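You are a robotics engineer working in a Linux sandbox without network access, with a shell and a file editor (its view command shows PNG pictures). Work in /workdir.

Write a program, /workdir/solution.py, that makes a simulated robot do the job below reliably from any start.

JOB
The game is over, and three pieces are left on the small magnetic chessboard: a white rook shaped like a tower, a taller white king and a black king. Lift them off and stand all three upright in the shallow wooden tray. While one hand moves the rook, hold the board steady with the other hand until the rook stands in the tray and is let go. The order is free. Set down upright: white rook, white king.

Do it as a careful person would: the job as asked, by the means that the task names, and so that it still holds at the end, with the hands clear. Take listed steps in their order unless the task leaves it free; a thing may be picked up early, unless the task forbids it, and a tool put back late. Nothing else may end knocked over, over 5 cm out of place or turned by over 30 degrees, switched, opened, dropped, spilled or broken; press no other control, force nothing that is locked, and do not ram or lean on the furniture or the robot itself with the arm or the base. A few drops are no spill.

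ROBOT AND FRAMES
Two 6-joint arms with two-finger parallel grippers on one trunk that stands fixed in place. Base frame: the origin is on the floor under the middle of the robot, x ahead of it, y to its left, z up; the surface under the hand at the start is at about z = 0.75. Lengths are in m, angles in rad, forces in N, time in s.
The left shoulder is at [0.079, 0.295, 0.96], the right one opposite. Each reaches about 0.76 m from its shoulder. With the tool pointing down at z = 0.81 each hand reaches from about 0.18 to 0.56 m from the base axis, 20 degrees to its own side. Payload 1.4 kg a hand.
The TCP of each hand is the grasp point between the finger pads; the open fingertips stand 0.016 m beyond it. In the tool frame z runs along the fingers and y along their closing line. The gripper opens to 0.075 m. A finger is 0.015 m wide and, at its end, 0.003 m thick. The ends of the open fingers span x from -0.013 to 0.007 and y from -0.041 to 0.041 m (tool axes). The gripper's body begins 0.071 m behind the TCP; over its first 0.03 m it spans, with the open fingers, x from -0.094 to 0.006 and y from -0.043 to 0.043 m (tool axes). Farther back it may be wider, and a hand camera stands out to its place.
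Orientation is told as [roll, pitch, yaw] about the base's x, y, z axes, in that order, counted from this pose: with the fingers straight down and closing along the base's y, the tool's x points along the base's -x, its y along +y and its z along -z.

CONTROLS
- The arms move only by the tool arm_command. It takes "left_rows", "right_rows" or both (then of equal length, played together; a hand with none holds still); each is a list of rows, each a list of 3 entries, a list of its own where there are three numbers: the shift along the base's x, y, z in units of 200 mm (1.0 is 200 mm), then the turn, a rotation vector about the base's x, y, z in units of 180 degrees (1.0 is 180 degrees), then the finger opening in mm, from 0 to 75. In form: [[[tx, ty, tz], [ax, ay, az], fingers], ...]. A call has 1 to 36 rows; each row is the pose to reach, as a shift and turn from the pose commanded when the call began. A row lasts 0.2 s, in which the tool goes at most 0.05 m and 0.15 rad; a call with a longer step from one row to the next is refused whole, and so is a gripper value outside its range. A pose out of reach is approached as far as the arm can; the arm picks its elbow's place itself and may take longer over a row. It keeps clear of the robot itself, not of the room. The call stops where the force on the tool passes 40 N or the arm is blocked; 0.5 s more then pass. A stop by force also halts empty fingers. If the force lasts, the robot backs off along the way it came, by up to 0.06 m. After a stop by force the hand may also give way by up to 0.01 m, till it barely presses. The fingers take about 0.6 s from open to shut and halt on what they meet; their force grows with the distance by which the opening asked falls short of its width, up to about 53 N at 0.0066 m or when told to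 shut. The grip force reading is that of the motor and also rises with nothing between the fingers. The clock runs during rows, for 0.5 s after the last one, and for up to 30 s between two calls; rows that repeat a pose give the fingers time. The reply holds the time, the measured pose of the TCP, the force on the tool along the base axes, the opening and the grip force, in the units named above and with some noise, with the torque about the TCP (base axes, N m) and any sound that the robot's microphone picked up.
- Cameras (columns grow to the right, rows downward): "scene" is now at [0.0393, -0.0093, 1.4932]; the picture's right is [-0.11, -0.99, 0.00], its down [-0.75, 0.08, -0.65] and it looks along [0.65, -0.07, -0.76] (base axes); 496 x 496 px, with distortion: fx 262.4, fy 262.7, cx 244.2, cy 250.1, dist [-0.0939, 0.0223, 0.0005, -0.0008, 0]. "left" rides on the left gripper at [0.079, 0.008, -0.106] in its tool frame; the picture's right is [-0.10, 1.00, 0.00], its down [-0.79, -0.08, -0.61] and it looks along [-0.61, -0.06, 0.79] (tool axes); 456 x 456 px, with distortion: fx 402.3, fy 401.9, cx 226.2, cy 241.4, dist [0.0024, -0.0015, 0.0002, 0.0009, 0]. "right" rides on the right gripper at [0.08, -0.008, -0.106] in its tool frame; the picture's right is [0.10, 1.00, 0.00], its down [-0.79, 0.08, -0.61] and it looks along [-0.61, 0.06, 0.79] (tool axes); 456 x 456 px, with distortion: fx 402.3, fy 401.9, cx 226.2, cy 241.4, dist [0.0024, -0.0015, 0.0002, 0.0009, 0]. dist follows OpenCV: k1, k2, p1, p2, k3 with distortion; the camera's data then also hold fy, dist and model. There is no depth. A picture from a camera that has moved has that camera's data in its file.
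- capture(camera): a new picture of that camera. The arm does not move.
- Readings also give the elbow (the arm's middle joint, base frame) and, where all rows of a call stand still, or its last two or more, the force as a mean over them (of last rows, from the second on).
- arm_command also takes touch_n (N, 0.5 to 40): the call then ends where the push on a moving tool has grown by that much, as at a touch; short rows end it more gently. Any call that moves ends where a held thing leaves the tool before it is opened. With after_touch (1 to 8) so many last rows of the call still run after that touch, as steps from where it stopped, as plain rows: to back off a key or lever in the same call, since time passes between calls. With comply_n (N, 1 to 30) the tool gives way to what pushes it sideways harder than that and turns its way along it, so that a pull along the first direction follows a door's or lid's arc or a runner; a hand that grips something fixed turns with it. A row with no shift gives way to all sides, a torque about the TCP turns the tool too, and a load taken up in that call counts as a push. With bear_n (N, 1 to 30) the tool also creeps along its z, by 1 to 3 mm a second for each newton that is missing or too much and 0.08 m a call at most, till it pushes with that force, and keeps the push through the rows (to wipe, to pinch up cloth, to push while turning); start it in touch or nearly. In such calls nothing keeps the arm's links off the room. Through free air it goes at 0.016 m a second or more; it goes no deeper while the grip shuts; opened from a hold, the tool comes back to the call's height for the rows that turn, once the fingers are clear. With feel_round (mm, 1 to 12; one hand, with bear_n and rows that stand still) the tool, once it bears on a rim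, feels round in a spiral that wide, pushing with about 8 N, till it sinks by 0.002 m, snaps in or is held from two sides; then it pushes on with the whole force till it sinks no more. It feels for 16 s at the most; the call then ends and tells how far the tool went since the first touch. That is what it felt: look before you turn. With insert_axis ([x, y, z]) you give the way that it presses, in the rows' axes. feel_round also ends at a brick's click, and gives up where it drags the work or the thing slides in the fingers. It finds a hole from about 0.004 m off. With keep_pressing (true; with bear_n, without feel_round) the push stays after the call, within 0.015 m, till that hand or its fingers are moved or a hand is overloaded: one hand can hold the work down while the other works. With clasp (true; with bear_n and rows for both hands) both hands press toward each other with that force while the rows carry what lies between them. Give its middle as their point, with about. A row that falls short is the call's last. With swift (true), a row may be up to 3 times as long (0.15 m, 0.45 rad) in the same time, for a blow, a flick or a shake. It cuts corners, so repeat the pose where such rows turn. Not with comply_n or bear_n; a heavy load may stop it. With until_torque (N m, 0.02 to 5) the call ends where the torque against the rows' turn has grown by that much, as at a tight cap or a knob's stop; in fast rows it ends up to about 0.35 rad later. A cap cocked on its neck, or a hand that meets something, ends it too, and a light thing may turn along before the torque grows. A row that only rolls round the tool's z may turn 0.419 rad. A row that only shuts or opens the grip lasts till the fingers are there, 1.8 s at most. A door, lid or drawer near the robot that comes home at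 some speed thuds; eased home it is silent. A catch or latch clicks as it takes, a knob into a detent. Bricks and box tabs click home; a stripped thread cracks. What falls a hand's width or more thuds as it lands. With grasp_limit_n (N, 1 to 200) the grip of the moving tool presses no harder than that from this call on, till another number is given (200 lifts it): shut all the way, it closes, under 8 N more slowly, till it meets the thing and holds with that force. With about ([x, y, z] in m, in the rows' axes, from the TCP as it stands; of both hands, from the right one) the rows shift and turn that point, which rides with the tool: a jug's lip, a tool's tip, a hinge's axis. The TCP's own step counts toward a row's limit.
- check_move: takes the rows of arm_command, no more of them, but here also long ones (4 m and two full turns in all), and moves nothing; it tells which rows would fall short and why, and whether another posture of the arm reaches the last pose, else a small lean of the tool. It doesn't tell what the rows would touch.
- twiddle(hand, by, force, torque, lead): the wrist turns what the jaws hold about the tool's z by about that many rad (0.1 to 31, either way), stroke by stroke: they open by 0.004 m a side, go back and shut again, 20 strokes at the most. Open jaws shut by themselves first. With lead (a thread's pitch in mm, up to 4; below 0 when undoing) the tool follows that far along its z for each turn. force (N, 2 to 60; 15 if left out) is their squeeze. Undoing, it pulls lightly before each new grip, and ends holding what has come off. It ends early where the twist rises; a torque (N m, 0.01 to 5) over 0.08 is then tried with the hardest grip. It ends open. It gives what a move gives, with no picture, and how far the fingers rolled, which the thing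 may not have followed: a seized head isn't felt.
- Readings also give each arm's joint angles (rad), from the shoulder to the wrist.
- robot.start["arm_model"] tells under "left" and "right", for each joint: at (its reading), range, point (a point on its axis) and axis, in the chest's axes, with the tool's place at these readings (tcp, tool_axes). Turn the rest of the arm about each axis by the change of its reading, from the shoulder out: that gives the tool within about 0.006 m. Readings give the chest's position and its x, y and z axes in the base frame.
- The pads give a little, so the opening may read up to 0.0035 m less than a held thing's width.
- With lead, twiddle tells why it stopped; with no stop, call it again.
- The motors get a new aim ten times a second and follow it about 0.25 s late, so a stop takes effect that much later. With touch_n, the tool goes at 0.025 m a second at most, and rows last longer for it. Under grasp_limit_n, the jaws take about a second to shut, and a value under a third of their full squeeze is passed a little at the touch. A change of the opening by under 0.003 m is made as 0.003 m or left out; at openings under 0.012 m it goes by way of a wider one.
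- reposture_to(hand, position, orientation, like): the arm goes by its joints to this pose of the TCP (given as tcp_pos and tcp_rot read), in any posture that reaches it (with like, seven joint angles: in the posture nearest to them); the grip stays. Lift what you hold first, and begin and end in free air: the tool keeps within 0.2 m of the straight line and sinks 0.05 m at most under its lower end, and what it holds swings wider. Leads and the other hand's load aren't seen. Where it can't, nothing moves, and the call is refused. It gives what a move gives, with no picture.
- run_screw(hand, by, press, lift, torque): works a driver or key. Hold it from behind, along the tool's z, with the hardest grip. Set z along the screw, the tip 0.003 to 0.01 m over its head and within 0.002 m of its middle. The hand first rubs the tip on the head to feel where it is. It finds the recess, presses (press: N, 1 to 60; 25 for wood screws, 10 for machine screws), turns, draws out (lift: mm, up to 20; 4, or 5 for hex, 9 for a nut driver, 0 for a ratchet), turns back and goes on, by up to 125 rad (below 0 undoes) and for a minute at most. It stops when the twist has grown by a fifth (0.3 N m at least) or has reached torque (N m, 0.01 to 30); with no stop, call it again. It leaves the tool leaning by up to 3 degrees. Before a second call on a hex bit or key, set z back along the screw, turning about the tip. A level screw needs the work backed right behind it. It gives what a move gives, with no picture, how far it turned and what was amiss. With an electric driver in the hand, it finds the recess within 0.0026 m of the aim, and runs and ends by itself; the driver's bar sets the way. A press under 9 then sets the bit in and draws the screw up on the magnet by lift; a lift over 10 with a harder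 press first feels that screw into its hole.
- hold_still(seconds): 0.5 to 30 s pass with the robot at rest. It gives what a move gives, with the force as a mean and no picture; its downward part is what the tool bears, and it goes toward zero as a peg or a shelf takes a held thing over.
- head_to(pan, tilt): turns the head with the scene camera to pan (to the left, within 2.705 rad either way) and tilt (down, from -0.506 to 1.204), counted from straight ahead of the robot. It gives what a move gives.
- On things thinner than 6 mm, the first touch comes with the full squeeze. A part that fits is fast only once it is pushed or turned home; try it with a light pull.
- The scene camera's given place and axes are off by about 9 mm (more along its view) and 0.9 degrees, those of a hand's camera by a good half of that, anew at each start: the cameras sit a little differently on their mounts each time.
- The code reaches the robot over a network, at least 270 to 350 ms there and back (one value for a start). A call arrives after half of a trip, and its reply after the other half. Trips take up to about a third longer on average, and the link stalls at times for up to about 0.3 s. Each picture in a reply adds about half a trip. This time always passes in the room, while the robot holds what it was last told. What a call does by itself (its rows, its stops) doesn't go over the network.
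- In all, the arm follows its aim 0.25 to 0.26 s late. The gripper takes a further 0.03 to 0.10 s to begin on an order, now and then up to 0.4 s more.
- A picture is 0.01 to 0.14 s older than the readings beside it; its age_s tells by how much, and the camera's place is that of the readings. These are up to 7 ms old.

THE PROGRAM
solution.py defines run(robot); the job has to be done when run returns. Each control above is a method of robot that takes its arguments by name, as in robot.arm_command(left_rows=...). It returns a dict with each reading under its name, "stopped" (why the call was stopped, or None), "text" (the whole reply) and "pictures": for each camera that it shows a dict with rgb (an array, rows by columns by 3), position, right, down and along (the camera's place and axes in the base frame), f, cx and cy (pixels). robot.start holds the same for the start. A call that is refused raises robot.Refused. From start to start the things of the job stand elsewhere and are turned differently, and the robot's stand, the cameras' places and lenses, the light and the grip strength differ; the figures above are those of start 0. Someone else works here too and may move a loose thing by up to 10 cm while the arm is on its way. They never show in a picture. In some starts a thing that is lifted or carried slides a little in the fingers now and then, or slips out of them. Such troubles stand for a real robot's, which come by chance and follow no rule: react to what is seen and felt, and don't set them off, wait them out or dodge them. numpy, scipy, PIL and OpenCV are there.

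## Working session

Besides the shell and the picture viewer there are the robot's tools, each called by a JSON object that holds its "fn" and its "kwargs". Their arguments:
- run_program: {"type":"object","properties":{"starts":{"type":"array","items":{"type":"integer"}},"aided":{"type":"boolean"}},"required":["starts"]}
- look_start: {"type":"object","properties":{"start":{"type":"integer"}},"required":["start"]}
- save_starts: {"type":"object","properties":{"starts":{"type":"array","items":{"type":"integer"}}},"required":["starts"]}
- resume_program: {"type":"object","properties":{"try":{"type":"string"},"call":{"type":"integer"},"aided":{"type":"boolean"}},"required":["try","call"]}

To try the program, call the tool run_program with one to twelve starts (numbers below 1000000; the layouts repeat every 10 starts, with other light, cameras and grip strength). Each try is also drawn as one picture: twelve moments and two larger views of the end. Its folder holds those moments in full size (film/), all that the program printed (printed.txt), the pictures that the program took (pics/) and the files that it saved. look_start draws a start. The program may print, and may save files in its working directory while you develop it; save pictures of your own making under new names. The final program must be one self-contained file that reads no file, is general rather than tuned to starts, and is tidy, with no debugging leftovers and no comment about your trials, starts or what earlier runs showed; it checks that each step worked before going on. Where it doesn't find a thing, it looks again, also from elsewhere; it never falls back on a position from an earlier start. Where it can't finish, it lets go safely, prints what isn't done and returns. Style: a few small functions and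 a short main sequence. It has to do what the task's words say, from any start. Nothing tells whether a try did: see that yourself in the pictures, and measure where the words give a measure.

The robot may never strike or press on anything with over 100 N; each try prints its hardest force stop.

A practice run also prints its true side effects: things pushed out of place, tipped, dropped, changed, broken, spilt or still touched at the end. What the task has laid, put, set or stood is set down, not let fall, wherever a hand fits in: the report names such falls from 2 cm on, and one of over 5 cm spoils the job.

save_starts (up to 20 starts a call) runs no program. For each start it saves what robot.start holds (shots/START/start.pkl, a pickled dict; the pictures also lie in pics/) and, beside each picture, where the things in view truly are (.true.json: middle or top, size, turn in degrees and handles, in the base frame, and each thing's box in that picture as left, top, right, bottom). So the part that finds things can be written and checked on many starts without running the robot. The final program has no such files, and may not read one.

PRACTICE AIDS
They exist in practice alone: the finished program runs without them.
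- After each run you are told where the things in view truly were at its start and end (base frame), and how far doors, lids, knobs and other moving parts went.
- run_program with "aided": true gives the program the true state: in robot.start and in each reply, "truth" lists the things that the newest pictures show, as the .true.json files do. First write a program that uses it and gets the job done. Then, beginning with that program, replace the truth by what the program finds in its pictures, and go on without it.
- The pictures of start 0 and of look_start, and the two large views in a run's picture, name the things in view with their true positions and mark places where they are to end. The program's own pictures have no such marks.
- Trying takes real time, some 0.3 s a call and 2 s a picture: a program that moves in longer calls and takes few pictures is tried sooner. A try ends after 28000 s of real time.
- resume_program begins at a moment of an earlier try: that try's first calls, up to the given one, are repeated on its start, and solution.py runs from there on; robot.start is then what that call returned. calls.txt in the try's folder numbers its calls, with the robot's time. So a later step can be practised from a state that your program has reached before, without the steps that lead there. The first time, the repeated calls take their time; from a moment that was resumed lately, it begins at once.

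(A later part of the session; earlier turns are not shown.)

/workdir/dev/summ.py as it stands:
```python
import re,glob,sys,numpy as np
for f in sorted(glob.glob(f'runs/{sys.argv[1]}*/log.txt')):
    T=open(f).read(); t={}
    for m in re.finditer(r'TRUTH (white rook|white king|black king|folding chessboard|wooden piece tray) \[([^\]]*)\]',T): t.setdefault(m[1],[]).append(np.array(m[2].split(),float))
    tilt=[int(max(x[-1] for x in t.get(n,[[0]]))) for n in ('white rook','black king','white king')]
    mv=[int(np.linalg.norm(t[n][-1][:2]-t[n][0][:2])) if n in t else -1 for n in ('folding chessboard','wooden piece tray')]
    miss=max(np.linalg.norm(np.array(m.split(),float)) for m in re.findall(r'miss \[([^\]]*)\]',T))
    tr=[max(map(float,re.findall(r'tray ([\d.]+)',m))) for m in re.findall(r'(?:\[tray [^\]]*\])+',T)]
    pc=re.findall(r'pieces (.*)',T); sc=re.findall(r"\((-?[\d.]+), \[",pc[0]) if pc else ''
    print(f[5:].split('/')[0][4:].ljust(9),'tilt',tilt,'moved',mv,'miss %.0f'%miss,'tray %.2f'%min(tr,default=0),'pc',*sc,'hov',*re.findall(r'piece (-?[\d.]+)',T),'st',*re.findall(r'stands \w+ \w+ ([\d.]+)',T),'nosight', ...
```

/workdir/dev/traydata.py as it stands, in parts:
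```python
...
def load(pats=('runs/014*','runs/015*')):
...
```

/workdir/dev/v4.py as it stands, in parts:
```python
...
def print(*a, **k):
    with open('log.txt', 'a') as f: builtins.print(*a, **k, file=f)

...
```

{"fn": "run_program", "kwargs": {"starts": [428,421,427,409,402,431,424,400,149,213], "aided": true}}

```text
start 428: the program ran to its end; ended at 244 s after 112 calls; force stops 0; side effects: none; picture: runs/033_start428/film.png
truly, at the start (base frame, m): folding chessboard middle [0.516, 0.1, 0.755], turned -90.0 degrees; piece tray top [0.343, -0.052, 0.754], turned -71.0 degrees; white king middle [0.542, 0.077, 0.773], turned -90.0 degrees; wooden piece tray middle [0.343, -0.052, 0.757], turned -71.0 degrees; white serial lead middle [0.537, -0.178, 0.755]; clock lever middle [0.458, -0.32, 0.8], turned to 3.5 degrees (shut -4.0, open 4.0); chess clock middle [0.445, -0.32, 0.773], turned -90.0 degrees; white jack plug middle [0.515, -0.264, 0.754], turned 9.0 degrees; grey serial plug middle [0.606, -0.098, 0.766], turned -47.0 degrees; beige serial lead middle [0.608, -0.134, 0.754]; yellow gender changer middle [0.637, -0.07, 0.766], turned -47.0 degrees; far chessboard half middle [0.585, 0.1, 0.758], turned to -0.0 degrees (shut 180.0, open 0.0); thin wire offcut middle [0.64, 0.014, 0.75]; round power plug middle [0.679, -0.004, 0.814], turned -90.0 degrees; beige serial plug middle [0.661, -0.042, 0.761], turned -90.0 degrees; relay board middle [0.673, -0.108, 0.758], turned -110.0 degrees
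truly, at the end (base frame, m): white rook middle [0.334, -0.029, 0.763], turned -92.0 degrees; folding chessboard middle [0.52, 0.102, 0.755], turned -90.0 degrees; piece tray top [0.343, -0.052, 0.754], turned -71.0 degrees; black king middle [0.345, -0.052, 0.766], turned -97.0 degrees; white king middle [0.355, -0.08, 0.766], turned -120.0 degrees; clock lever middle [0.458, -0.32, 0.8], turned to 3.5 degrees (shut -4.0, open 4.0); clock start and pause key middle [0.415, -0.302, 0.767], slid to -0.0 (shut 0.0, open 0.002); clock plus one minute key middle [0.415, -0.326, 0.767], slid to -0.0 (shut 0.0, open 0.002); clock reset key middle [0.415, -0.35, 0.767], slid to -0.0 (shut 0.0, open 0.002); chess clock middle [0.445, -0.32, 0.773], turned -90.0 degrees; white jack plug middle [0.515, -0.264, 0.754], turned 9.0 degrees; wooden piece tray middle [0.343, -0.052, 0.757], turned -71.0 degrees; white serial lead middle [0.537, -0.178, 0.755]; tester ping key middle [0.597, -0.284, 0.777], slid to -0.0 (shut 0.0, open 0.002); carton lid middle [0.598, 0.424, 0.833], turned to -0.0 degrees (shut 0.0, open 150.0); kitchen scale tare button middle [0.419, -0.575, 0.769], slid to -0.0 (shut 0.0, open 0.002)
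truly, parts that move: clock lever turns from -4 (shut) to 4 (open) degrees: 3.5 at the start, 3.5 to 3.5 on the way, 3.5 at the end; far chessboard half turns from 180 (shut) to 0 (open) degrees: -0 at the start, -0 to -0 on the way, -0 at the end; carton lid turns from 0 (shut) to 150 (open) degrees: -0 at the start, -0 to -0 on the way, -0 at the end; clock start and pause key slides from 0 (shut) to 2 (open) mm: -0 at the start, -0 to -0 on the way, -0 at the end; clock plus one minute key slides from 0 (shut) to 2 (open) mm: -0 at the start, -0 to -0 on the way, -0 at the end; clock reset key slides from 0 (shut) to 2 (open) mm: -0 at the start, -0 to -0 on the way, -0 at the end; tester ping key slides from 0 (shut) to 2 (open) mm: -0 at the start, -0 to -0 on the way, -0 at the end; tester clear key slides from 0 (shut) to 2 (open) mm: -0 at the start, -0 to -0 on the way, -0 at the end
All three pieces stand in the tray.

start 421: the program ran to its end; ended at 260 s after 122 calls; force stops 0; side effects: none; picture: runs/033_start421/film.png
truly, at the start (base frame, m): white rook middle [0.646, 0.096, 0.77], turned -98.0 degrees; folding chessboard middle [0.666, 0.15, 0.755], turned -90.0 degrees; piece tray top [0.478, -0.063, 0.754], turned -158.0 degrees; black king middle [0.692, 0.096, 0.773], turned -90.0 degrees; white king middle [0.692, 0.127, 0.773], turned -90.0 degrees; wooden piece tray middle [0.478, -0.063, 0.757], turned -158.0 degrees; far chessboard half middle [0.735, 0.15, 0.758], turned to -0.0 degrees (shut 180.0, open 0.0); chess clock middle [0.595, -0.27, 0.773], turned -90.0 degrees
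truly, at the end (base frame, m): white rook middle [0.505, -0.054, 0.763], turned -101.0 degrees; folding chessboard middle [0.67, 0.15, 0.755], turned -92.0 degrees; piece tray top [0.478, -0.063, 0.754], turned -158.0 degrees; black king middle [0.477, -0.065, 0.766], turned -81.0 degrees; white king middle [0.456, -0.074, 0.766], turned -132.0 degrees; clock reset key middle [0.565, -0.3, 0.767], slid to -0.0 (shut 0.0, open 0.002); clock plus one minute key middle [0.565, -0.276, 0.767], slid to -0.0 (shut 0.0, open 0.002); clock lever middle [0.608, -0.27, 0.8], turned to 3.5 degrees (shut -4.0, open 4.0); chess clock middle [0.595, -0.27, 0.773], turned -90.0 degrees; wooden piece tray middle [0.478, -0.063, 0.757], turned -158.0 degrees; kitchen scale tare button middle [0.569, -0.525, 0.769], slid to -0.0 (shut 0.0, open 0.002); white jack plug middle [0.665, -0.214, 0.754], turned 9.0 degrees; kitchen scale middle [0.655, -0.47, 0.759], turned -90.0 degrees
truly, parts that move: far chessboard half turns from 180 (shut) to 0 (open) degrees: -0 at the start, -0 to -0 on the way, -0 at the end; clock lever turns from -4 (shut) to 4 (open) degrees: 3.5 at the start, 3.5 to 3.5 on the way, 3.5 at the end; clock reset key slides from 0 (shut) to 2 (open) mm: -0 at the start, -0 to -0 on the way, -0 at the end; clock plus one minute key slides from 0 (shut) to 2 (open) mm: -0 at the start, -0 to -0 on the way, -0 at the end; clock start and pause key slides from 0 (shut) to 2 (open) mm: -0 at the start, -0 to -0 on the way, -0 at the end; carton lid turns from 0 (shut) to 150 (open) degrees: -0 at the start, -0 to -0 on the way, -0 at the end; tester ping key slides from 0 (shut) to 2 (open) mm: -0 at the start, -0 to -0 on the way, -0 at the end; kitchen scale tare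 button slides from 0 (shut) to 2 (open) mm: -0 at the start, -0 to -0 on the way, -0 at the end
All three pieces stand in the tray.

start 427: the program ran to its end; ended at 264 s after 120 calls; force stops 0; side effects: none; picture: runs/033_start427/film.png
truly, at the start (base frame, m): white rook middle [0.496, 0.096, 0.77], turned -98.0 degrees; folding chessboard middle [0.516, 0.15, 0.755], turned -90.0 degrees; piece tray top [0.326, -0.02, 0.754], turned -95.0 degrees; black king middle [0.542, 0.096, 0.773], turned -90.0 degrees; white king middle [0.542, 0.127, 0.773], turned -90.0 degrees; wooden piece tray middle [0.326, -0.02, 0.757], turned -95.0 degrees; far chessboard half middle [0.585, 0.15, 0.758], turned to -0.0 degrees (shut 180.0, open 0.0); clock start and pause key middle [0.415, -0.252, 0.767], slid to -0.0 (shut 0.0, open 0.002); clock lever middle [0.458, -0.27, 0.8], turned to 3.5 degrees (shut -4.0, open 4.0); clock plus one minute key middle [0.415, -0.276, 0.767], slid to -0.0 (shut 0.0, open 0.002); chess clock middle [0.445, -0.27, 0.773], turned -90.0 degrees; clock reset key middle [0.415, -0.3, 0.767], slid to -0.0 (shut 0.0, open 0.002); white serial lead middle [0.537, -0.128, 0.755]; white jack plug middle [0.515, -0.214, 0.754], turned 9.0 degrees; thin wire offcut middle [0.64, 0.064, 0.75]; carton lid middle [0.599, 0.474, 0.833], turned to -0.0 degrees (shut 0.0, open 150.0)
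truly, at the end (base frame, m): white rook middle [0.328, 0.009, 0.763], turned -90.0 degrees; folding chessboard middle [0.519, 0.151, 0.755], turned -90.0 degrees; piece tray top [0.326, -0.02, 0.754], turned -95.0 degrees; black king middle [0.326, -0.018, 0.766], turned -129.0 degrees; white king middle [0.326, -0.05, 0.766], turned -124.0 degrees; clock lever middle [0.458, -0.27, 0.8], turned to 3.5 degrees (shut -4.0, open 4.0); clock reset key middle [0.415, -0.3, 0.767], slid to -0.0 (shut 0.0, open 0.002); clock plus one minute key middle [0.415, -0.276, 0.767], slid to -0.0 (shut 0.0, open 0.002); clock start and pause key middle [0.415, -0.252, 0.767], slid to -0.0 (shut 0.0, open 0.002); chess clock middle [0.445, -0.27, 0.773], turned -90.0 degrees; kitchen scale middle [0.505, -0.47, 0.759], turned -90.0 degrees; tester clear key middle [0.597, -0.276, 0.777], slid to -0.0 (shut 0.0, open 0.002); wooden piece tray middle [0.326, -0.02, 0.757], turned -95.0 degrees; white serial lead middle [0.537, -0.128, 0.755]; carton lid middle [0.599, 0.474, 0.833], turned to -0.0 degrees (shut 0.0, open 150.0); serial link tester middle [0.612, -0.249, 0.763], turned -90.0 degrees
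truly, parts that move: far chessboard half turns from 180 (shut) to 0 (open) degrees: -0 at the start, -0 to -0 on the way, -0 at the end; clock start and pause key slides from 0 (shut) to 2 (open) mm: -0 at the start, -0 to -0 on the way, -0 at the end; clock lever turns from -4 (shut) to 4 (open) degrees: 3.5 at the start, 3.5 to 3.5 on the way, 3.5 at the end; clock plus one minute key slides from 0 (shut) to 2 (open) mm: -0 at the start, -0 to -0 on the way, -0 at the end; clock reset key slides from 0 (shut) to 2 (open) mm: -0 at the start, -0 to -0 on the way, -0 at the end; carton lid turns from 0 (shut) to 150 (open) degrees: -0 at the start, -0 to -0 on the way, -0 at the end; kitchen scale tare button slides from 0 (shut) to 2 (open) mm: -0 at the start, -0 to -0 on the way, -0 at the end; tester clear key slides from 0 (shut) to 2 (open) mm: -0 at the start, -0 to -0 on the way, -0 at the end
All three pieces stand in the tray.

start 409: the program ran to its end; ended at 241 s after 110 calls; force stops 0; side effects: none; picture: runs/033_start409/film.png
truly, at the start (base frame, m): white rook middle [0.596, -0.004, 0.77], turned -98.0 degrees; folding chessboard middle [0.616, 0.05, 0.755], turned -90.0 degrees; piece tray top [0.442, -0.038, 0.754], turned 128.0 degrees; black king middle [0.642, -0.004, 0.773], turned -90.0 degrees; white king middle [0.642, 0.027, 0.773], turned -90.0 degrees; wooden piece tray middle [0.442, -0.038, 0.757], turned 128.0 degrees; clock start and pause key middle [0.515, -0.352, 0.767], slid to -0.0 (shut 0.0, open 0.002); clock plus one minute key middle [0.515, -0.376, 0.767], slid to -0.0 (shut 0.0, open 0.002); clock lever middle [0.558, -0.37, 0.8], turned to 3.5 degrees (shut -4.0, open 4.0); far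 chessboard half middle [0.685, 0.05, 0.758], turned to -0.0 degrees (shut 180.0, open 0.0); chess clock middle [0.545, -0.37, 0.773], turned -90.0 degrees; carton lid middle [0.699, 0.374, 0.833], turned to -0.0 degrees (shut 0.0, open 150.0); white serial lead middle [0.637, -0.228, 0.755]; white carton middle [0.699, 0.38, 0.791], turned -90.0 degrees
truly, at the end (base frame, m): white rook middle [0.461, -0.059, 0.763], turned -97.0 degrees; folding chessboard middle [0.624, 0.042, 0.755], turned -89.0 degrees; piece tray top [0.442, -0.038, 0.754], turned 128.0 degrees; black king middle [0.445, -0.038, 0.766], turned -84.0 degrees; white king middle [0.426, -0.014, 0.766], turned -105.0 degrees; clock start and pause key middle [0.515, -0.352, 0.767], slid to -0.0 (shut 0.0, open 0.002); clock plus one minute key middle [0.515, -0.376, 0.767], slid to -0.0 (shut 0.0, open 0.002); clock reset key middle [0.515, -0.4, 0.767], slid to -0.0 (shut 0.0, open 0.002); clock lever middle [0.558, -0.37, 0.8], turned to 3.5 degrees (shut -4.0, open 4.0); chess clock middle [0.545, -0.37, 0.773], turned -90.0 degrees; wooden piece tray middle [0.442, -0.038, 0.757], turned 128.0 degrees; white serial lead middle [0.637, -0.228, 0.755]; carton lid middle [0.699, 0.374, 0.833], turned to -0.0 degrees (shut 0.0, open 150.0); mug middle [0.56, 0.61, 0.797], turned 110.0 degrees; kitchen scale tare button middle [0.519, -0.625, 0.769], slid to -0.0 (shut 0.0, open 0.002); tester ping key middle [0.697, -0.334, 0.777], slid to -0.0 (shut 0.0, open 0.002)
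truly, parts that move: clock start and pause key slides from 0 (shut) to 2 (open) mm: -0 at the start, -0 to -0 on the way, -0 at the end; clock plus one minute key slides from 0 (shut) to 2 (open) mm: -0 at the start, -0 to -0 on the way, -0 at the end; clock lever turns from -4 (shut) to 4 (open) degrees: 3.5 at the start, 3.5 to 3.5 on the way, 3.5 at the end; far chessboard half turns from 180 (shut) to 0 (open) degrees: -0 at the start, -0 to -0 on the way, -0 at the end; carton lid turns from 0 (shut) to 150 (open) degrees: -0 at the start, -0 to -0 on the way, -0 at the end; kitchen scale tare button slides from 0 (shut) to 2 (open) mm: -0 at the start, -0 to -0 on the way, -0 at the end; clock reset key slides from 0 (shut) to 2 (open) mm: -0 at the start, -0 to -0 on the way, -0 at the end; tester ping key slides from 0 (shut) to 2 (open) mm: -0 at the start, -0 to -0 on the way, -0 at the end
All three pieces stand in the tray.

start 402: the program ran to its end; ended at 245 s after 110 calls; force stops 0; side effects: none; picture: runs/033_start402/film.png
truly, at the start (base frame, m): white rook middle [0.596, -0.004, 0.77], turned -98.0 degrees; folding chessboard middle [0.616, 0.05, 0.755], turned -90.0 degrees; piece tray top [0.49, 0.021, 0.754], turned -36.0 degrees; black king middle [0.642, -0.004, 0.773], turned -90.0 degrees; white king middle [0.642, 0.027, 0.773], turned -90.0 degrees; wooden piece tray middle [0.49, 0.021, 0.757], turned -36.0 degrees; clock start and pause key middle [0.515, -0.352, 0.767], slid to -0.0 (shut 0.0, open 0.002); clock plus one minute key middle [0.515, -0.376, 0.767], slid to -0.0 (shut 0.0, open 0.002); clock lever middle [0.558, -0.37, 0.8], turned to 3.5 degrees (shut -4.0, open 4.0); chess clock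 middle [0.545, -0.37, 0.773], turned -90.0 degrees; white serial lead middle [0.637, -0.228, 0.755]; far chessboard half middle [0.685, 0.05, 0.758], turned to -0.0 degrees (shut 180.0, open 0.0)
truly, at the end (base frame, m): white rook middle [0.515, 0.005, 0.763], turned -90.0 degrees; folding chessboard middle [0.618, 0.05, 0.755], turned -90.0 degrees; piece tray top [0.49, 0.021, 0.754], turned -36.0 degrees; black king middle [0.494, 0.024, 0.766], turned -81.0 degrees; white king middle [0.467, 0.037, 0.766], turned -96.0 degrees; clock reset key middle [0.515, -0.4, 0.767], slid to -0.0 (shut 0.0, open 0.002); clock lever middle [0.558, -0.37, 0.8], turned to 3.5 degrees (shut -4.0, open 4.0); chess clock middle [0.545, -0.37, 0.773], turned -90.0 degrees; white jack plug middle [0.615, -0.314, 0.754], turned 9.0 degrees; wooden piece tray middle [0.49, 0.021, 0.757], turned -36.0 degrees; white serial lead middle [0.637, -0.228, 0.755]; carton lid middle [0.699, 0.374, 0.833], turned to -0.0 degrees (shut 0.0, open 150.0); mug middle [0.56, 0.61, 0.797], turned 110.0 degrees; kitchen scale tare button middle [0.519, -0.625, 0.769], slid to -0.0 (shut 0.0, open 0.002)
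truly, parts that move: clock start and pause key slides from 0 (shut) to 2 (open) mm: -0 at the start, -0 to -0 on the way, -0 at the end; clock plus one minute key slides from 0 (shut) to 2 (open) mm: -0 at the start, -0 to -0 on the way, -0 at the end; clock lever turns from -4 (shut) to 4 (open) degrees: 3.5 at the start, 3.5 to 3.5 on the way, 3.5 at the end; far chessboard half turns from 180 (shut) to 0 (open) degrees: -0 at the start, -0 to -0 on the way, -0 at the end; carton lid turns from 0 (shut) to 150 (open) degrees: -0 at the start, -0 to -0 on the way, -0 at the end; kitchen scale tare button slides from 0 (shut) to 2 (open) mm: -0 at the start, -0 to -0 on the way, -0 at the end; clock reset key slides from 0 (shut) to 2 (open) mm: -0 at the start, -0 to -0 on the way, -0 at the end; tester ping key slides from 0 (shut) to 2 (open) mm: -0 at the start, -0 to -0 on the way, -0 at the end
All three pieces stand in the tray.

start 431: the program ran to its end; ended at 254 s after 113 calls; force stops 0; side effects: none; picture: runs/033_start431/film.png
truly, at the start (base frame, m): white rook middle [0.646, 0.096, 0.77], turned -98.0 degrees; folding chessboard middle [0.666, 0.15, 0.755], turned -90.0 degrees; piece tray top [0.478, -0.063, 0.754], turned -158.0 degrees; black king middle [0.692, 0.096, 0.773], turned -90.0 degrees; white king middle [0.692, 0.127, 0.773], turned -90.0 degrees; wooden piece tray middle [0.478, -0.063, 0.757], turned -158.0 degrees; chess clock middle [0.595, -0.27, 0.773], turned -90.0 degrees; far chessboard half middle [0.735, 0.15, 0.758], turned to -0.0 degrees (shut 180.0, open 0.0)
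truly, at the end (base frame, m): white rook middle [0.503, -0.054, 0.763], turned -101.0 degrees; folding chessboard middle [0.67, 0.15, 0.755], turned -90.0 degrees; piece tray top [0.478, -0.063, 0.754], turned -158.0 degrees; black king middle [0.478, -0.063, 0.766], turned -128.0 degrees; white king middle [0.453, -0.075, 0.766], turned -117.0 degrees; clock reset key middle [0.565, -0.3, 0.767], slid to -0.0 (shut 0.0, open 0.002); clock plus one minute key middle [0.565, -0.276, 0.767], slid to -0.0 (shut 0.0, open 0.002); clock lever middle [0.608, -0.27, 0.8], turned to 3.5 degrees (shut -4.0, open 4.0); chess clock middle [0.595, -0.27, 0.773], turned -90.0 degrees; wooden piece tray middle [0.478, -0.063, 0.757], turned -158.0 degrees; kitchen scale tare button middle [0.569, -0.525, 0.769], slid to -0.0 (shut 0.0, open 0.002); kitchen scale middle [0.655, -0.47, 0.759], turned -90.0 degrees
truly, parts that move: far chessboard half turns from 180 (shut) to 0 (open) degrees: -0 at the start, -0 to -0 on the way, -0 at the end; clock lever turns from -4 (shut) to 4 (open) degrees: 3.5 at the start, 3.5 to 3.5 on the way, 3.5 at the end; clock reset key slides from 0 (shut) to 2 (open) mm: -0 at the start, -0 to -0 on the way, -0 at the end; clock plus one minute key slides from 0 (shut) to 2 (open) mm: -0 at the start, -0 to -0 on the way, -0 at the end; clock start and pause key slides from 0 (shut) to 2 (open) mm: -0 at the start, -0 to -0 on the way, -0 at the end; carton lid turns from 0 (shut) to 150 (open) degrees: -0 at the start, -0 to -0 on the way, -0 at the end; tester ping key slides from 0 (shut) to 2 (open) mm: -0 at the start, -0 to -0 on the way, -0 at the end; kitchen scale tare button slides from 0 (shut) to 2 (open) mm: -0 at the start, -0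 to -0 on the way, -0 at the end
All three pieces stand in the tray.

start 424: the program ran to its end; ended at 239 s after 111 calls; force stops 0; side effects: none; picture: runs/033_start424/film.png
truly, at the start (base frame, m): white rook middle [0.496, -0.004, 0.77], turned -98.0 degrees; folding chessboard middle [0.516, 0.05, 0.755], turned -90.0 degrees; piece tray top [0.423, -0.241, 0.754], turned -13.0 degrees; black king middle [0.542, -0.004, 0.773], turned -90.0 degrees; white king middle [0.542, 0.027, 0.773], turned -90.0 degrees; wooden piece tray middle [0.423, -0.241, 0.757], turned -13.0 degrees; clock start and pause key middle [0.415, -0.352, 0.767], slid to -0.0 (shut 0.0, open 0.002); clock lever middle [0.458, -0.37, 0.8], turned to 3.5 degrees (shut -4.0, open 4.0); white serial lead middle [0.537, -0.228, 0.755]; chess clock middle [0.445, -0.37, 0.773], turned -90.0 degrees; far chessboard half middle [0.585, 0.05, 0.758], turned to -0.0 degrees (shut 180.0, open 0.0); white jack plug middle [0.515, -0.314, 0.754], turned 9.0 degrees; grey serial plug middle [0.606, -0.148, 0.766], turned -47.0 degrees; beige serial lead middle [0.608, -0.184, 0.754]; yellow gender changer middle [0.637, -0.12, 0.766], turned -47.0 degrees; carton lid middle [0.599, 0.374, 0.833], turned to -0.0 degrees (shut 0.0, open 150.0)
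truly, at the end (base frame, m): white rook middle [0.449, -0.246, 0.763], turned -124.0 degrees; folding chessboard middle [0.518, 0.052, 0.755], turned -91.0 degrees; piece tray top [0.423, -0.241, 0.754], turned -12.0 degrees; black king middle [0.423, -0.241, 0.766], turned -110.0 degrees; white king middle [0.399, -0.234, 0.766], turned -110.0 degrees; clock start and pause key middle [0.415, -0.352, 0.767], slid to -0.0 (shut 0.0, open 0.002); clock lever middle [0.458, -0.37, 0.8], turned to 3.5 degrees (shut -4.0, open 4.0); clock plus one minute key middle [0.415, -0.376, 0.767], slid to -0.0 (shut 0.0, open 0.002); clock reset key middle [0.415, -0.4, 0.767], slid to -0.0 (shut 0.0, open 0.002); wooden piece tray middle [0.423, -0.241, 0.757], turned -12.0 degrees; chess clock middle [0.445, -0.37, 0.773], turned -90.0 degrees; white jack plug middle [0.515, -0.314, 0.754], turned 9.0 degrees; white serial lead middle [0.537, -0.228, 0.755]; carton lid middle [0.599, 0.374, 0.833], turned to -0.0 degrees (shut 0.0, open 150.0); tester ping key middle [0.597, -0.334, 0.777], slid to -0.0 (shut 0.0, open 0.002); tester clear key middle [0.597, -0.376, 0.777], slid to -0.0 (shut 0.0, open 0.002)
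truly, parts that move: clock start and pause key slides from 0 (shut) to 2 (open) mm: -0 at the start, -0 to -0 on the way, -0 at the end; clock lever turns from -4 (shut) to 4 (open) degrees: 3.5 at the start, 3.5 to 3.5 on the way, 3.5 at the end; far chessboard half turns from 180 (shut) to 0 (open) degrees: -0 at the start, -0 to -0 on the way, 0 at the end; carton lid turns from 0 (shut) to 150 (open) degrees: -0 at the start, -0 to -0 on the way, -0 at the end; tester clear key slides from 0 (shut) to 2 (open) mm: -0 at the start, -0 to -0 on the way, -0 at the end; clock plus one minute key slides from 0 (shut) to 2 (open) mm: -0 at the start, -0 to -0 on the way, -0 at the end; clock reset key slides from 0 (shut) to 2 (open) mm: -0 at the start, -0 to -0 on the way, -0 at the end; tester ping key slides from 0 (shut) to 2 (open) mm: -0 at the start, -0 to -0 on the way, -0 at the end
All three pieces stand in the tray.

start 400: the program ran to its end; ended at 244 s after 113 calls; force stops 0; side effects: none; picture: runs/033_start400/film.png
truly, at the start (base frame, m): folding chessboard middle [0.566, 0.1, 0.755], turned -90.0 degrees; piece tray top [0.436, -0.004, 0.754], turned 105.0 degrees; black king middle [0.592, 0.046, 0.773], turned -90.0 degrees; white king middle [0.592, 0.077, 0.773], turned -90.0 degrees; wooden piece tray middle [0.436, -0.004, 0.757], turned 105.0 degrees; clock lever middle [0.508, -0.32, 0.8], turned to 3.5 degrees (shut -4.0, open 4.0); chess clock middle [0.495, -0.32, 0.773], turned -90.0 degrees; white serial lead middle [0.587, -0.178, 0.755]; far chessboard half middle [0.635, 0.1, 0.758], turned to -0.0 degrees (shut 180.0, open 0.0); grey serial plug middle [0.656, -0.098, 0.766], turned -47.0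 degrees; beige serial lead middle [0.658, -0.134, 0.754]; yellow gender changer middle [0.687, -0.07, 0.766], turned -47.0 degrees; carton lid middle [0.648, 0.424, 0.833], turned to -0.0 degrees (shut 0.0, open 150.0); thin wire offcut middle [0.69, 0.014, 0.75]; white carton middle [0.648, 0.431, 0.791], turned -90.0 degrees; round power plug middle [0.729, -0.004, 0.814], turned -90.0 degrees
truly, at the end (base frame, m): white rook middle [0.429, 0.022, 0.763], turned -97.0 degrees; folding chessboard middle [0.57, 0.1, 0.755], turned -91.0 degrees; piece tray top [0.436, -0.004, 0.754], turned 105.0 degrees; black king middle [0.436, -0.004, 0.766], turned -121.0 degrees; white king middle [0.444, -0.034, 0.766], turned -108.0 degrees; clock start and pause key middle [0.465, -0.302, 0.767], slid to -0.0 (shut 0.0, open 0.002); clock plus one minute key middle [0.465, -0.326, 0.767], slid to -0.0 (shut 0.0, open 0.002); clock lever middle [0.508, -0.32, 0.8], turned to 3.5 degrees (shut -4.0, open 4.0); clock reset key middle [0.465, -0.35, 0.767], slid to -0.0 (shut 0.0, open 0.002); chess clock middle [0.495, -0.32, 0.773], turned -90.0 degrees; white serial lead middle [0.587, -0.178, 0.755]; carton lid middle [0.648, 0.424, 0.833], turned to -0.0 degrees (shut 0.0, open 150.0); wooden piece tray middle [0.436, -0.004, 0.757], turned 105.0 degrees; tester ping key middle [0.647, -0.284, 0.777], slid to -0.0 (shut 0.0, open 0.002); kitchen scale middle [0.555, -0.52, 0.759], turned -90.0 degrees; serial link tester middle [0.662, -0.299, 0.763], turned -90.0 degrees
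truly, parts that move: clock lever turns from -4 (shut) to 4 (open) degrees: 3.5 at the start, 3.5 to 3.5 on the way, 3.5 at the end; far chessboard half turns from 180 (shut) to 0 (open) degrees: -0 at the start, -0 to -0 on the way, -0 at the end; carton lid turns from 0 (shut) to 150 (open) degrees: -0 at the start, -0 to -0 on the way, -0 at the end; clock start and pause key slides from 0 (shut) to 2 (open) mm: -0 at the start, -0 to -0 on the way, -0 at the end; clock plus one minute key slides from 0 (shut) to 2 (open) mm: -0 at the start, -0 to -0 on the way, -0 at the end; clock reset key slides from 0 (shut) to 2 (open) mm: -0 at the start, -0 to -0 on the way, -0 at the end; tester ping key slides from 0 (shut) to 2 (open) mm: -0 at the start, -0 to -0 on the way, -0 at the end; tester clear key slides from 0 (shut) to 2 (open) mm: -0 at the start, -0 to -0 on the way, -0 at the end
All three pieces stand in the tray.

start 149: the program ran to its end; ended at 247 s after 111 calls; force stops 0; side effects: none; picture: runs/033_start149/film.png
truly, at the start (base frame, m): white rook middle [0.596, -0.004, 0.77], turned -98.0 degrees; folding chessboard middle [0.616, 0.05, 0.755], turned -90.0 degrees; piece tray top [0.442, -0.038, 0.754], turned 128.0 degrees; black king middle [0.642, -0.004, 0.773], turned -90.0 degrees; white king middle [0.642, 0.027, 0.773], turned -90.0 degrees; wooden piece tray middle [0.442, -0.038, 0.757], turned 128.0 degrees; clock start and pause key middle [0.515, -0.352, 0.767], slid to -0.0 (shut 0.0, open 0.002); clock lever middle [0.558, -0.37, 0.8], turned to 3.5 degrees (shut -4.0, open 4.0); chess clock middle [0.545, -0.37, 0.773], turned -90.0 degrees; white serial lead middle [0.637, -0.228, 0.755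]; beige serial lead middle [0.708, -0.184, 0.754]; grey serial plug middle [0.706, -0.148, 0.766], turned -47.0 degrees; yellow gender changer middle [0.737, -0.12, 0.766], turned -47.0 degrees; far chessboard half middle [0.685, 0.05, 0.758], turned to -0.0 degrees (shut 180.0, open 0.0); serial link tester middle [0.712, -0.349, 0.763], turned -90.0 degrees
truly, at the end (base frame, m): white rook middle [0.46, -0.061, 0.763], turned -97.0 degrees; folding chessboard middle [0.62, 0.049, 0.755], turned -90.0 degrees; piece tray top [0.442, -0.038, 0.754], turned 128.0 degrees; black king middle [0.445, -0.036, 0.766], turned -80.0 degrees; white king middle [0.425, -0.015, 0.766], turned -106.0 degrees; clock start and pause key middle [0.515, -0.352, 0.767], slid to -0.0 (shut 0.0, open 0.002); clock plus one minute key middle [0.515, -0.376, 0.767], slid to -0.0 (shut 0.0, open 0.002); clock reset key middle [0.515, -0.4, 0.767], slid to -0.0 (shut 0.0, open 0.002); clock lever middle [0.558, -0.37, 0.8], turned to 3.5 degrees (shut -4.0, open 4.0); chess clock middle [0.545, -0.37, 0.773], turned -90.0 degrees; wooden piece tray middle [0.442, -0.038, 0.757], turned 128.0 degrees; white serial lead middle [0.637, -0.228, 0.755]; carton lid middle [0.699, 0.374, 0.833], turned to -0.0 degrees (shut 0.0, open 150.0); mug middle [0.56, 0.61, 0.797], turned 110.0 degrees; kitchen scale tare button middle [0.519, -0.625, 0.769], slid to -0.0 (shut 0.0, open 0.002); tester ping key middle [0.697, -0.334, 0.777], slid to -0.0 (shut 0.0, open 0.002)
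truly, parts that move: clock start and pause key slides from 0 (shut) to 2 (open) mm: -0 at the start, -0 to -0 on the way, -0 at the end; clock lever turns from -4 (shut) to 4 (open) degrees: 3.5 at the start, 3.5 to 3.5 on the way, 3.5 at the end; far chessboard half turns from 180 (shut) to 0 (open) degrees: -0 at the start, -0 to -0 on the way, -0 at the end; carton lid turns from 0 (shut) to 150 (open) degrees: -0 at the start, -0 to -0 on the way, -0 at the end; clock plus one minute key slides from 0 (shut) to 2 (open) mm: -0 at the start, -0 to -0 on the way, -0 at the end; tester ping key slides from 0 (shut) to 2 (open) mm: -0 at the start, -0 to -0 on the way, -0 at the end; tester clear key slides from 0 (shut) to 2 (open) mm: -0 at the start, -0 to -0 on the way, -0 at the end; clock reset key slides from 0 (shut) to 2 (open) mm: -0 at the start, -0 to -0 on the way, -0 at the end
All three pieces stand in the tray.

start 213: the program ran to its end; ended at 273 s after 125 calls; force stops 0; side effects: none; picture: runs/033_start213/film.png
truly, at the start (base frame, m): white rook middle [0.646, -0.004, 0.77], turned -98.0 degrees; folding chessboard middle [0.666, 0.05, 0.755], turned -90.0 degrees; piece tray top [0.513, 0.01, 0.754], turned -131.0 degrees; black king middle [0.692, -0.004, 0.773], turned -90.0 degrees; white king middle [0.692, 0.027, 0.773], turned -90.0 degrees; wooden piece tray middle [0.513, 0.01, 0.757], turned -131.0 degrees; far chessboard half middle [0.735, 0.05, 0.758], turned to -0.0 degrees (shut 180.0, open 0.0); chess clock middle [0.595, -0.37, 0.773], turned -90.0 degrees; white serial lead middle [0.687, -0.228, 0.755]
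truly, at the end (base frame, m): white rook middle [0.532, 0.031, 0.763], turned -88.0 degrees; folding chessboard middle [0.672, 0.048, 0.755], turned -91.0 degrees; piece tray top [0.515, 0.011, 0.754], turned -131.0 degrees; black king middle [0.514, 0.01, 0.766], turned -81.0 degrees; white king middle [0.496, -0.009, 0.766], turned -103.0 degrees; clock start and pause key middle [0.565, -0.352, 0.767], slid to -0.0 (shut 0.0, open 0.002); clock plus one minute key middle [0.565, -0.376, 0.767], slid to -0.0 (shut 0.0, open 0.002); clock lever middle [0.608, -0.37, 0.8], turned to 3.5 degrees (shut -4.0, open 4.0); chess clock middle [0.595, -0.37, 0.773], turned -90.0 degrees; wooden piece tray middle [0.515, 0.011, 0.757], turned -131.0 degrees; white jack plug middle [0.665, -0.314, 0.754], turned 9.0 degrees; white serial lead middle [0.687, -0.228, 0.755]
truly, parts that move: far chessboard half turns from 180 (shut) to 0 (open) degrees: -0 at the start, -0 to -0 on the way, -0 at the end; clock lever turns from -4 (shut) to 4 (open) degrees: 3.5 at the start, 3.5 to 3.5 on the way, 3.5 at the end; clock start and pause key slides from 0 (shut) to 2 (open) mm: -0 at the start, -0 to -0 on the way, -0 at the end; clock plus one minute key slides from 0 (shut) to 2 (open) mm: -0 at the start, -0 to -0 on the way, -0 at the end; clock reset key slides from 0 (shut) to 2 (open) mm: -0 at the start, -0 to -0 on the way, -0 at the end; carton lid turns from 0 (shut) to 150 (open) degrees: -0 at the start, -0 to -0 on the way, -0 at the end
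All three pieces stand in the tray.
```

```bash
cd /workdir; python3 dev/summ.py 033; grep -v "move \[" runs/033_start409/log.txt | sed -n 8,50p | cut -c1-200; grep "move \[" runs/033_start409/log.txt | sed -n 7,16p | cut -c1-200
```

```text
start149  tilt [1, 1, 1] moved [5, 0] miss 6 tray 0.76 pc 0.97 0.49 1.1 hov 1.07 0.65 1.12 st 0.71 0.96 0.79 0.48 0.95 0.82 nosight 0 npress 4
start213  tilt [0, 4, 1] moved [5, 2] miss 9 tray 0.40 pc 0.69 0.54 0.47 hov 0.54 0.79 1.03 st 0 0.78 0.87 0.74 0.71 0.99 0.88 nosight 2 npress 4
start400  tilt [1, 2, 1] moved [5, 0] miss 4 tray 0.75 pc 0.96 0.59 0.95 hov 0.87 0.56 1.09 st 0.78 0.96 0.76 0.82 1.0 0.74 nosight 0 npress 4
start402  tilt [1, 1, 1] moved [2, 0] miss 4 tray 0.76 pc 0.96 0.47 1.09 hov 1.07 0.78 1.1 st 0.92 0.97 0.76 0.85 1.0 0.85 nosight 0 npress 4
start409  tilt [0, 1, 1] moved [11, 0] miss 4 tray 0.67 pc 0.97 0.52 1.09 hov 1.07 0.68 1.11 st 0.89 0.93 0.77 0.64 1.0 0.77 nosight 0 npress 4
start421  tilt [4, 2, 0] moved [4, 0] miss 7 tray 0.74 pc 0.36 0.61 0.39 hov 0.12 0.8 0.72 st 0.79 1.0 0.88 0.8 1.0 0.8 nosight 0 npress 4
start424  tilt [1, 0, 1] moved [3, 0] miss 6 tray 0.67 pc 0.99 0.45 0.5 hov 1.02 0.41 1.0 st 0.67 1.0 0.51 0.75 0.97 0.71 nosight 0 npress 4
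start427  tilt [1, 2, 1] moved [3, 0] miss 5 tray 0.67 pc 0.88 0.64 0.89 hov 1.04 0.52 1.1 st 0.59 0.96 0.75 0.9 1.0 0.68 nosight 0 npress 4
start428  tilt [1, 1, 1] moved [4, 0] miss 7 tray 0.55 pc 0.81 0.49 0.25 hov 1.04 0.57 0.68 st 0.67 0.94 0.69 0.74 0.93 0.54 nosight 1 npress 4
start431  tilt [4, 1, 1] moved [3, 0] miss 7 tray 0.72 pc 0.92 0.3 0.98 hov 0.8 0.45 0.93 st 0.76 1.0 0.83 0.87 1.0 0.8 nosight 0 npress 5
tips 0.992 [ 0.  0. -0. -0.]
[fit 0.00]<0.2>[fit 0.92]   sight left board dz 1.9 [-0.6 -0.1] moved [7.7 8.5] 0.3 crept 0.8
<0.2>[fit 0.91]   sight left board dz -0.1 [-0. -0.] moved [0.1 0.6] 0.0 crept 0.8
tips 0.992 [ 0. -0. -0.  0.]
<0.3>[fit 0.80]   sight right board dz 4.6 [ 1.9 -1.2] moved [9.2 7.1] -0.2 crept 1.2
<0.3>[fit 0.85]   sight right board dz -0.4 [0.1 0. ] moved [-0.4  0.1] 0.1 crept 1.2
pieces {'white rook': (0.97, [-54.4, -53.2]), 'black king': (0.52, [-8.0, -54.4]), 'white king': (1.09, [-7.2, -22.8])} [2.58, 2.58]
   gap 27.9
<0.2>[fit 0.85]   sight left board dz 1.5 [-0.1 -0.1] moved [ 0.4 -1.4] 0.1 crept 0.8
<0.2>[fit 0.84]   sight left board dz -0.2 [-0.1  0. ] moved [-0.5 -0.4] -0.0 crept 0.6
  press 4 moved [ 0.5  0.6 -1.6] [-3.88, 1.54, 3.89]
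  press 8 moved [ 2.1 -0.5 -1.4] [-1.05, 0.91, 8.11]
   TRUTH white rook [599.  -6. 770. -99.   0.]
   TRUTH folding chessboard [620.  48. 755. -90.   0.]
   TRUTH black king [646.  -6. 773. -90.   0.]
   TRUTH white king [646.  25. 773. -90.   0.]
<0.2>[fit 0.83]   sight left board dz 2.0 [-0.2 -0.2] moved [ 3.1 -1.6] -0.3 crept 0.7
   tip on board [-39.6  55.2   1.5] [-1.   0.3  8.1]
PICK white rook right 38.0
<0.3>[fit 0.79]   sight right board dz 0.8 [ 0.  -0.1] moved [ 4.1 -1.8] -0.3 crept 1.0
<0.3>[fit 0.76]   sight right board dz -0.5 [-0.  0.] moved [ 0.7 -0.5] -0.1 crept 0.8
   piece 1.07 [1. 0. 0.]
  right grip 0 0.0061 15.6 [0.8 0.3 1.8]
   TRUTH white rook [601.  -3. 800. -98.   0.]
   check every row is in reach
   gap 176.7
PLACE white rook [28.  0. -0.]
   TRUTH white rook [407. -55. 798. -96.   0.]
[tray 0.80 4][tray 0.80 4]   sight right tray dz 0.3 [0. 0.] moved [ 0.7 -4.7] -1.0 crept 0.6
   TRUTH white rook [459. -61. 797. -97.   0.]
[tray 0.81 3][tray 0.81 1]   sight right tray dz 0.3 [0. 0.] moved [-0.4 -0.1] -0.0 crept 1.0
   TRUTH white rook [460. -59. 763. -97.   0.]
  press 4 moved [ 0.1 -0.1 -0.5] [0.38, 0.53, 4.77]
  press 0 moved [0.6 0.7 0.6] [-1.07, -0.51, -0.48]
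  right grip 18 0.018 0.0 [-0.1  0.2  0.1]
[tray 0.80 0][tray 0.80 0]   sight right tray dz 0.0 [0. 0.] moved [-0. -0.] 2.0 crept 0.7
   stands white rook 0.89 [27.4  0.6 -0. ]
<0.2>[fit 0.83]   sight left board dz 0.1 [-0. -0.] moved [ 0.4 -0.4] 0.1 crept 0.7
   tip on board [-39.2  55.4   1.3] [-0.1  0.8  7.7]
  press 0 moved [ 1.4 -0.9  2.3] [0.23, 0.18, 0.58]
   gap 6.9
   gap 10.8
PICK black king right 48.0
  t=33.9 right move [-14.7  -9.6  13. ] miss [ 2.8 -0.1  3.1] F [-2.1, -1.0, -0.8] op 0.0751
  t=39.3 right move [-272.9 -311.2  122.6] miss [ 0.9 -1.5 -1.8] F [-4.7, -0.4, -1.1] op 0.0751
  t=45.1 left move [ 269.4 -171.9 -145.9] miss [-2.2 -0.  -0.8] F [-1.8, 0.5, -1.4] op 0.0
  t=48.6 left move [ 33.5 -20.2 -22.4] miss [ 0.2  0.2 -0.5] F [-2.4, 0.9, 0.7] op 0.0
  t=52.3 left move [ -0.3  -0.2 -30.3] miss [-0.8  0.3 -2.4] F [6.7, -1.0, -0.8] op 0.0
  t=62.2 right move [ 255.8  273.  -138.7] miss [-1.1  0.1  0.6] F [-1.1, 0.5, -0.6] op 0.0209
  t=66.1 right move [ 37.7  17.9 -20.2] miss [ 0.3 -1.  -1. ] F [-3.0, -1.6, -0.1] op 0.0209
  t=69.6 right move [  0.9  -1.3 -30.6] miss [ 0.9 -0.8  1.4] F [-7.0, -3.3, -1.9] op 0.0209
  t=76.0 right move [ 0.  0. 30.] miss [-0.9 -0.7  0.6] F [-5.5, -3.7, -1.2] op 0.0061
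  t=82.9 right move [-193.   -52.7   -2.4] miss [0.6 1.5 0.6] F [-0.4, -0.6, 2.0] op 0.0061
```

```bash
cd /workdir; sed -n '/tip on board .-39.2/,$p' runs/033_start409/log.txt | cut -c1-170 | head -50
```

```text
   tip on board [-39.2  55.4   1.3] [-0.1  0.8  7.7]
  press 0 moved [ 1.4 -0.9  2.3] [0.23, 0.18, 0.58]
  t=113.0 left move [ 0.  0. 30.] miss [ 2.  -0.3  3.4] F [2.2, -0.4, -0.3] op 0.0
  t=117.7 left move [-308.2  194.7  164.8] miss [ 2.3  1.  -1.2] F [-3.8, 0.8, -3.2] op 0.0
   gap 6.9
   gap 10.8
PICK black king right 48.0
  t=121.5 right move [148.9  36.1  22.5] miss [-0.3  0.7 -0.7] F [-4.8, -2.1, -0.5] op 0.0212
<0.3>[fit 0.82]   sight right board dz 1.1 [-0.1  0. ] moved [ 1.2 -0.6] 0.0 crept 0.8
  t=125.4 right move [ 36.7  18.  -21.7] miss [-0.6  0.7  0.1] F [-4.5, -2.1, 0.6] op 0.0212
<0.3>[fit 0.71]   sight right board dz -0.7 [-0.1  0. ] moved [-0.  1.] 0.0 crept 0.6
   piece 0.68 [-0.4 -0.4  0. ]
  t=128.9 right move [ -0.6   1.7 -29.2] miss [-1.4  0.3 -0.2] F [9.8, 5.0, -2.2] op 0.0212
  right grip 0 0.0035 15.9 [-0.4  0.5 -0.2]
  t=134.8 right move [ 0.  0. 30.] miss [ 0.8 -0.8  2.4] F [-9.2, -4.4, -0.1] op 0.0035
   TRUTH folding chessboard [622.  42. 755. -89.   0.]
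   TRUTH black king [648.  -8. 801. -90.   0.]
   TRUTH white king [649.  19. 773. -89.   0.]
   check every row is in reach
   gap 8.7
PLACE black king [-0.3 -0.  -0. ]
  t=142.5 right move [-237.3  -58.3   -0.6] miss [-0.4  0.6 -3.2] F [-0.8, -0.8, 1.7] op 0.0035
   TRUTH black king [410. -62. 806. -83.   1.]
[tray 0.91 2][tray 0.91 3]   sight right tray dz 0.7 [0. 0.] moved [-0.6 -1.2] -4.0 crept 1.1
  t=147.2 right move [31.7 22.2 -3.9] miss [0.8 0.3 1.6] F [1.1, 0.4, -0.5] op 0.0035
   TRUTH black king [441. -41. 799. -86.   0.]
[tray 0.89 4][tray 0.89 4]   sight right tray dz 0.3 [ 0. -0.] moved [1.5 2.4] 2.0 crept 0.7
  t=151.7 right move [  2.4   2.5 -20.7] miss [0.5 1.5 1.8] F [-0.2, 1.0, -3.1] op 0.0035
  t=154.5 right move [  0.5   1.5 -12.2] miss [-0.9 -0.5 -0.8] F [-1.7, -0.9, -0.2] op 0.0035
   TRUTH black king [445. -38. 766. -84.   1.]
  press 4 moved [-0.8 -0.1 -0.5] [-0.02, -0.51, 2.71]
  press 0 moved [ 1.1 -0.2  0.6] [0.36, -0.04, -1.05]
  right grip 18 0.0177 0.1 [0.  0.1 0. ]
  t=164.8 right move [ 0.  0. 35.] miss [-2.3 -1.3 -3.3] F [2.6, 0.8, -1.0] op 0.0177
[tray 0.87 1][tray 0.87 1]   sight right tray dz 0.3 [0. 0.] moved [-1.  -0.8] 1.0 crept 1.0
   stands black king 0.93 [ 0.9 -0.  -0. ]
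   gap 126.6
   gap 65.8
  t=172.9 right move [-143.5 -258.3  155.9] miss [-0.1 -0.1  0.5] F [0.5, 0.2, -0.6] op 0.0177
PICK white king left 46.0
  t=178.3 left move [ 305.  -255.6 -136.5] miss [-0.4  1.2 -1.8] F [8.3, -3.7, -1.1] op 0.0209
[fit 0.00]<0.2>[fit 0.89]   sight left board dz -2.0 [0.6 0.1] moved [ 2.  -5.5] 0.5 crept 1.7
  t=182.5 left move [ 38.  -21.4 -19.7] miss [ 1.3 -0.9  0.4] F [-7.5, 3.6, -0.5] op 0.0209
<0.2>[fit 0.86]   sight left board dz -0.5 [0.  0.1] moved [-0.4 -0.3] 0.0 crept 0.7
   piece 1.11 [ 0.2 -0.6  0. ]
  t=185.9 left move [  0.9  -1.2 -29.1] miss [ 0.9 -0.1  1.5] F [0.1, -1.0, 0.4] op 0.0209
  left grip 0 0.0035 18.4 [ 0.7 -0.7  0.9]
  t=191.9 left move [ 0.  0. 30.] miss [ 0.7 -1.6  3.9] F [-6.5, 2.5, 0.1] op 0.0035
   TRUTH folding chessboard [624.  42. 755. -89.   0.]
   TRUTH white king [649.  19. 799. -89.   0.]
```

```bash
cd /workdir; cat > dev/t66.py <<'EOF'
# when does the board slide?
import pickle,glob,numpy as np,sys,collections
for f in sorted(sum((glob.glob(f'runs/{p}*/debug.pkl') for p in sys.argv[1:]),[])):
    last=None; out=[]
    for d in pickle.load(open(f,'rb')):
        for t in d['truth'] or []:
            if t['name']=='folding chessboard':
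                p=np.array(t['centre'][:2])*1000
                if last is not None and np.linalg.norm(p-last)>1.5: out.append(f"{d.get('tag','scene')[:18]}:{(p-last).round().astype(int).tolist()}")
                last=p
    print(f[5:].split('/')[0],*out)
EOF
python3 dev/t66.py 033 032 028
```

```text
028_start210 is_holding_board/h:[3, -1] transfer/bring_to_:[-1, -2]
028_start211 is_holding_board/h:[2, 0] transfer/bring_to_:[1, 2] transfer/bring_to_:[0, 2]
028_start212 is_holding_board/h:[3, -1]
028_start213 is_holding_board/h:[2, -1] transfer/bring_to_:[3, 1] draw_back/back_off:[2, 1]
028_start214 is_holding_board/h:[2, -1]
028_start215
028_start216 transfer/bring_to_:[-1, -2]
028_start217
028_start218
028_start219 is_holding_board/h:[2, -1] transfer/bring_to_:[2, 3]
032_start122 transfer/bring_to_:[2, -2]
032_start133 is_holding_board/h:[3, -1] transfer/bring_to_:[2, 1] transfer/bring_to_:[1, -2]
032_start136 is_holding_board/h:[2, -1]
032_start150
032_start37 transfer/bring_to_:[2, -1]
032_start406 is_holding_board/h:[3, -1]
032_start415 transfer/bring_to_:[2, 2] transfer/bring_to_:[-1, 2]
032_start421 is_holding_board/h:[3, -1] is_holding_board/h:[3, -1] is_holding_board/h:[4, -1]
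032_start422 is_holding_board/h:[2, -1]
032_start428
032_start429 is_holding_board/h:[2, -1] transfer/bring_to_:[0, -2]
033_start149 transfer/bring_to_:[2, 0]
033_start213 is_holding_board/h:[5, -2]
033_start400 is_holding_board/h:[3, -1]
033_start402
033_start409 is_holding_board/h:[4, -2] transfer/bring_to_:[1, -5] transfer/bring_to_:[2, 0]
033_start421 is_holding_board/h:[4, -1] transfer/bring_to_:[0, 2]
033_start424 is_holding_board/h:[2, -1] transfer/bring_to_:[0, 3]
033_start427
033_start428 transfer/bring_to_:[2, 1] transfer/bring_to_:[0, 2]
033_start431 is_holding_board/h:[2, -1] transfer/bring_to_:[1, 2]
```

```bash
cd /workdir; python3 - <<'EOF'
import pickle
for r in ('428','421','424'):
  print(r,[(i,d['camera'][0]) for i,d in enumerate(pickle.load(open(f'/workdir/runs/033_start{r}/debug.pkl','rb'))) if d.get('tag')=='inspect_board/survey'])
EOF
grep pieces runs/033_start42[148]/log.txt; python3 dev/t62.py v10 033_start428:4 033_start428:8 033_start424:4 033_start424:8
```

```text
428 [(3, 'l'), (4, 'l'), (7, 'r'), (8, 'r')]
421 [(3, 'l'), (4, 'l'), (7, 'r'), (8, 'r')]
424 [(3, 'l'), (4, 'l'), (7, 'r'), (8, 'r')]
runs/033_start421/log.txt:pieces {'white rook': (0.36, [-54.0, -54.0]), 'black king': (0.61, [-8.4, -54.4]), 'white king': (0.39, [-7.6, -22.8])} [1.36, 1.27]
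runs/033_start424/log.txt:pieces {'white king': (0.99, [-7.6, -23.2]), 'black king': (0.45, [-8.0, -54.4]), 'white rook': (0.5, [-54.0, -54.0])} [1.84, 1.93]
runs/033_start428/log.txt:pieces {'white king': (0.81, [-7.6, -22.8]), 'black king': (0.49, [-8.0, -54.4]), 'white rook': (0.25, [-53.6, -53.2])} [1.48, 1.55]
```

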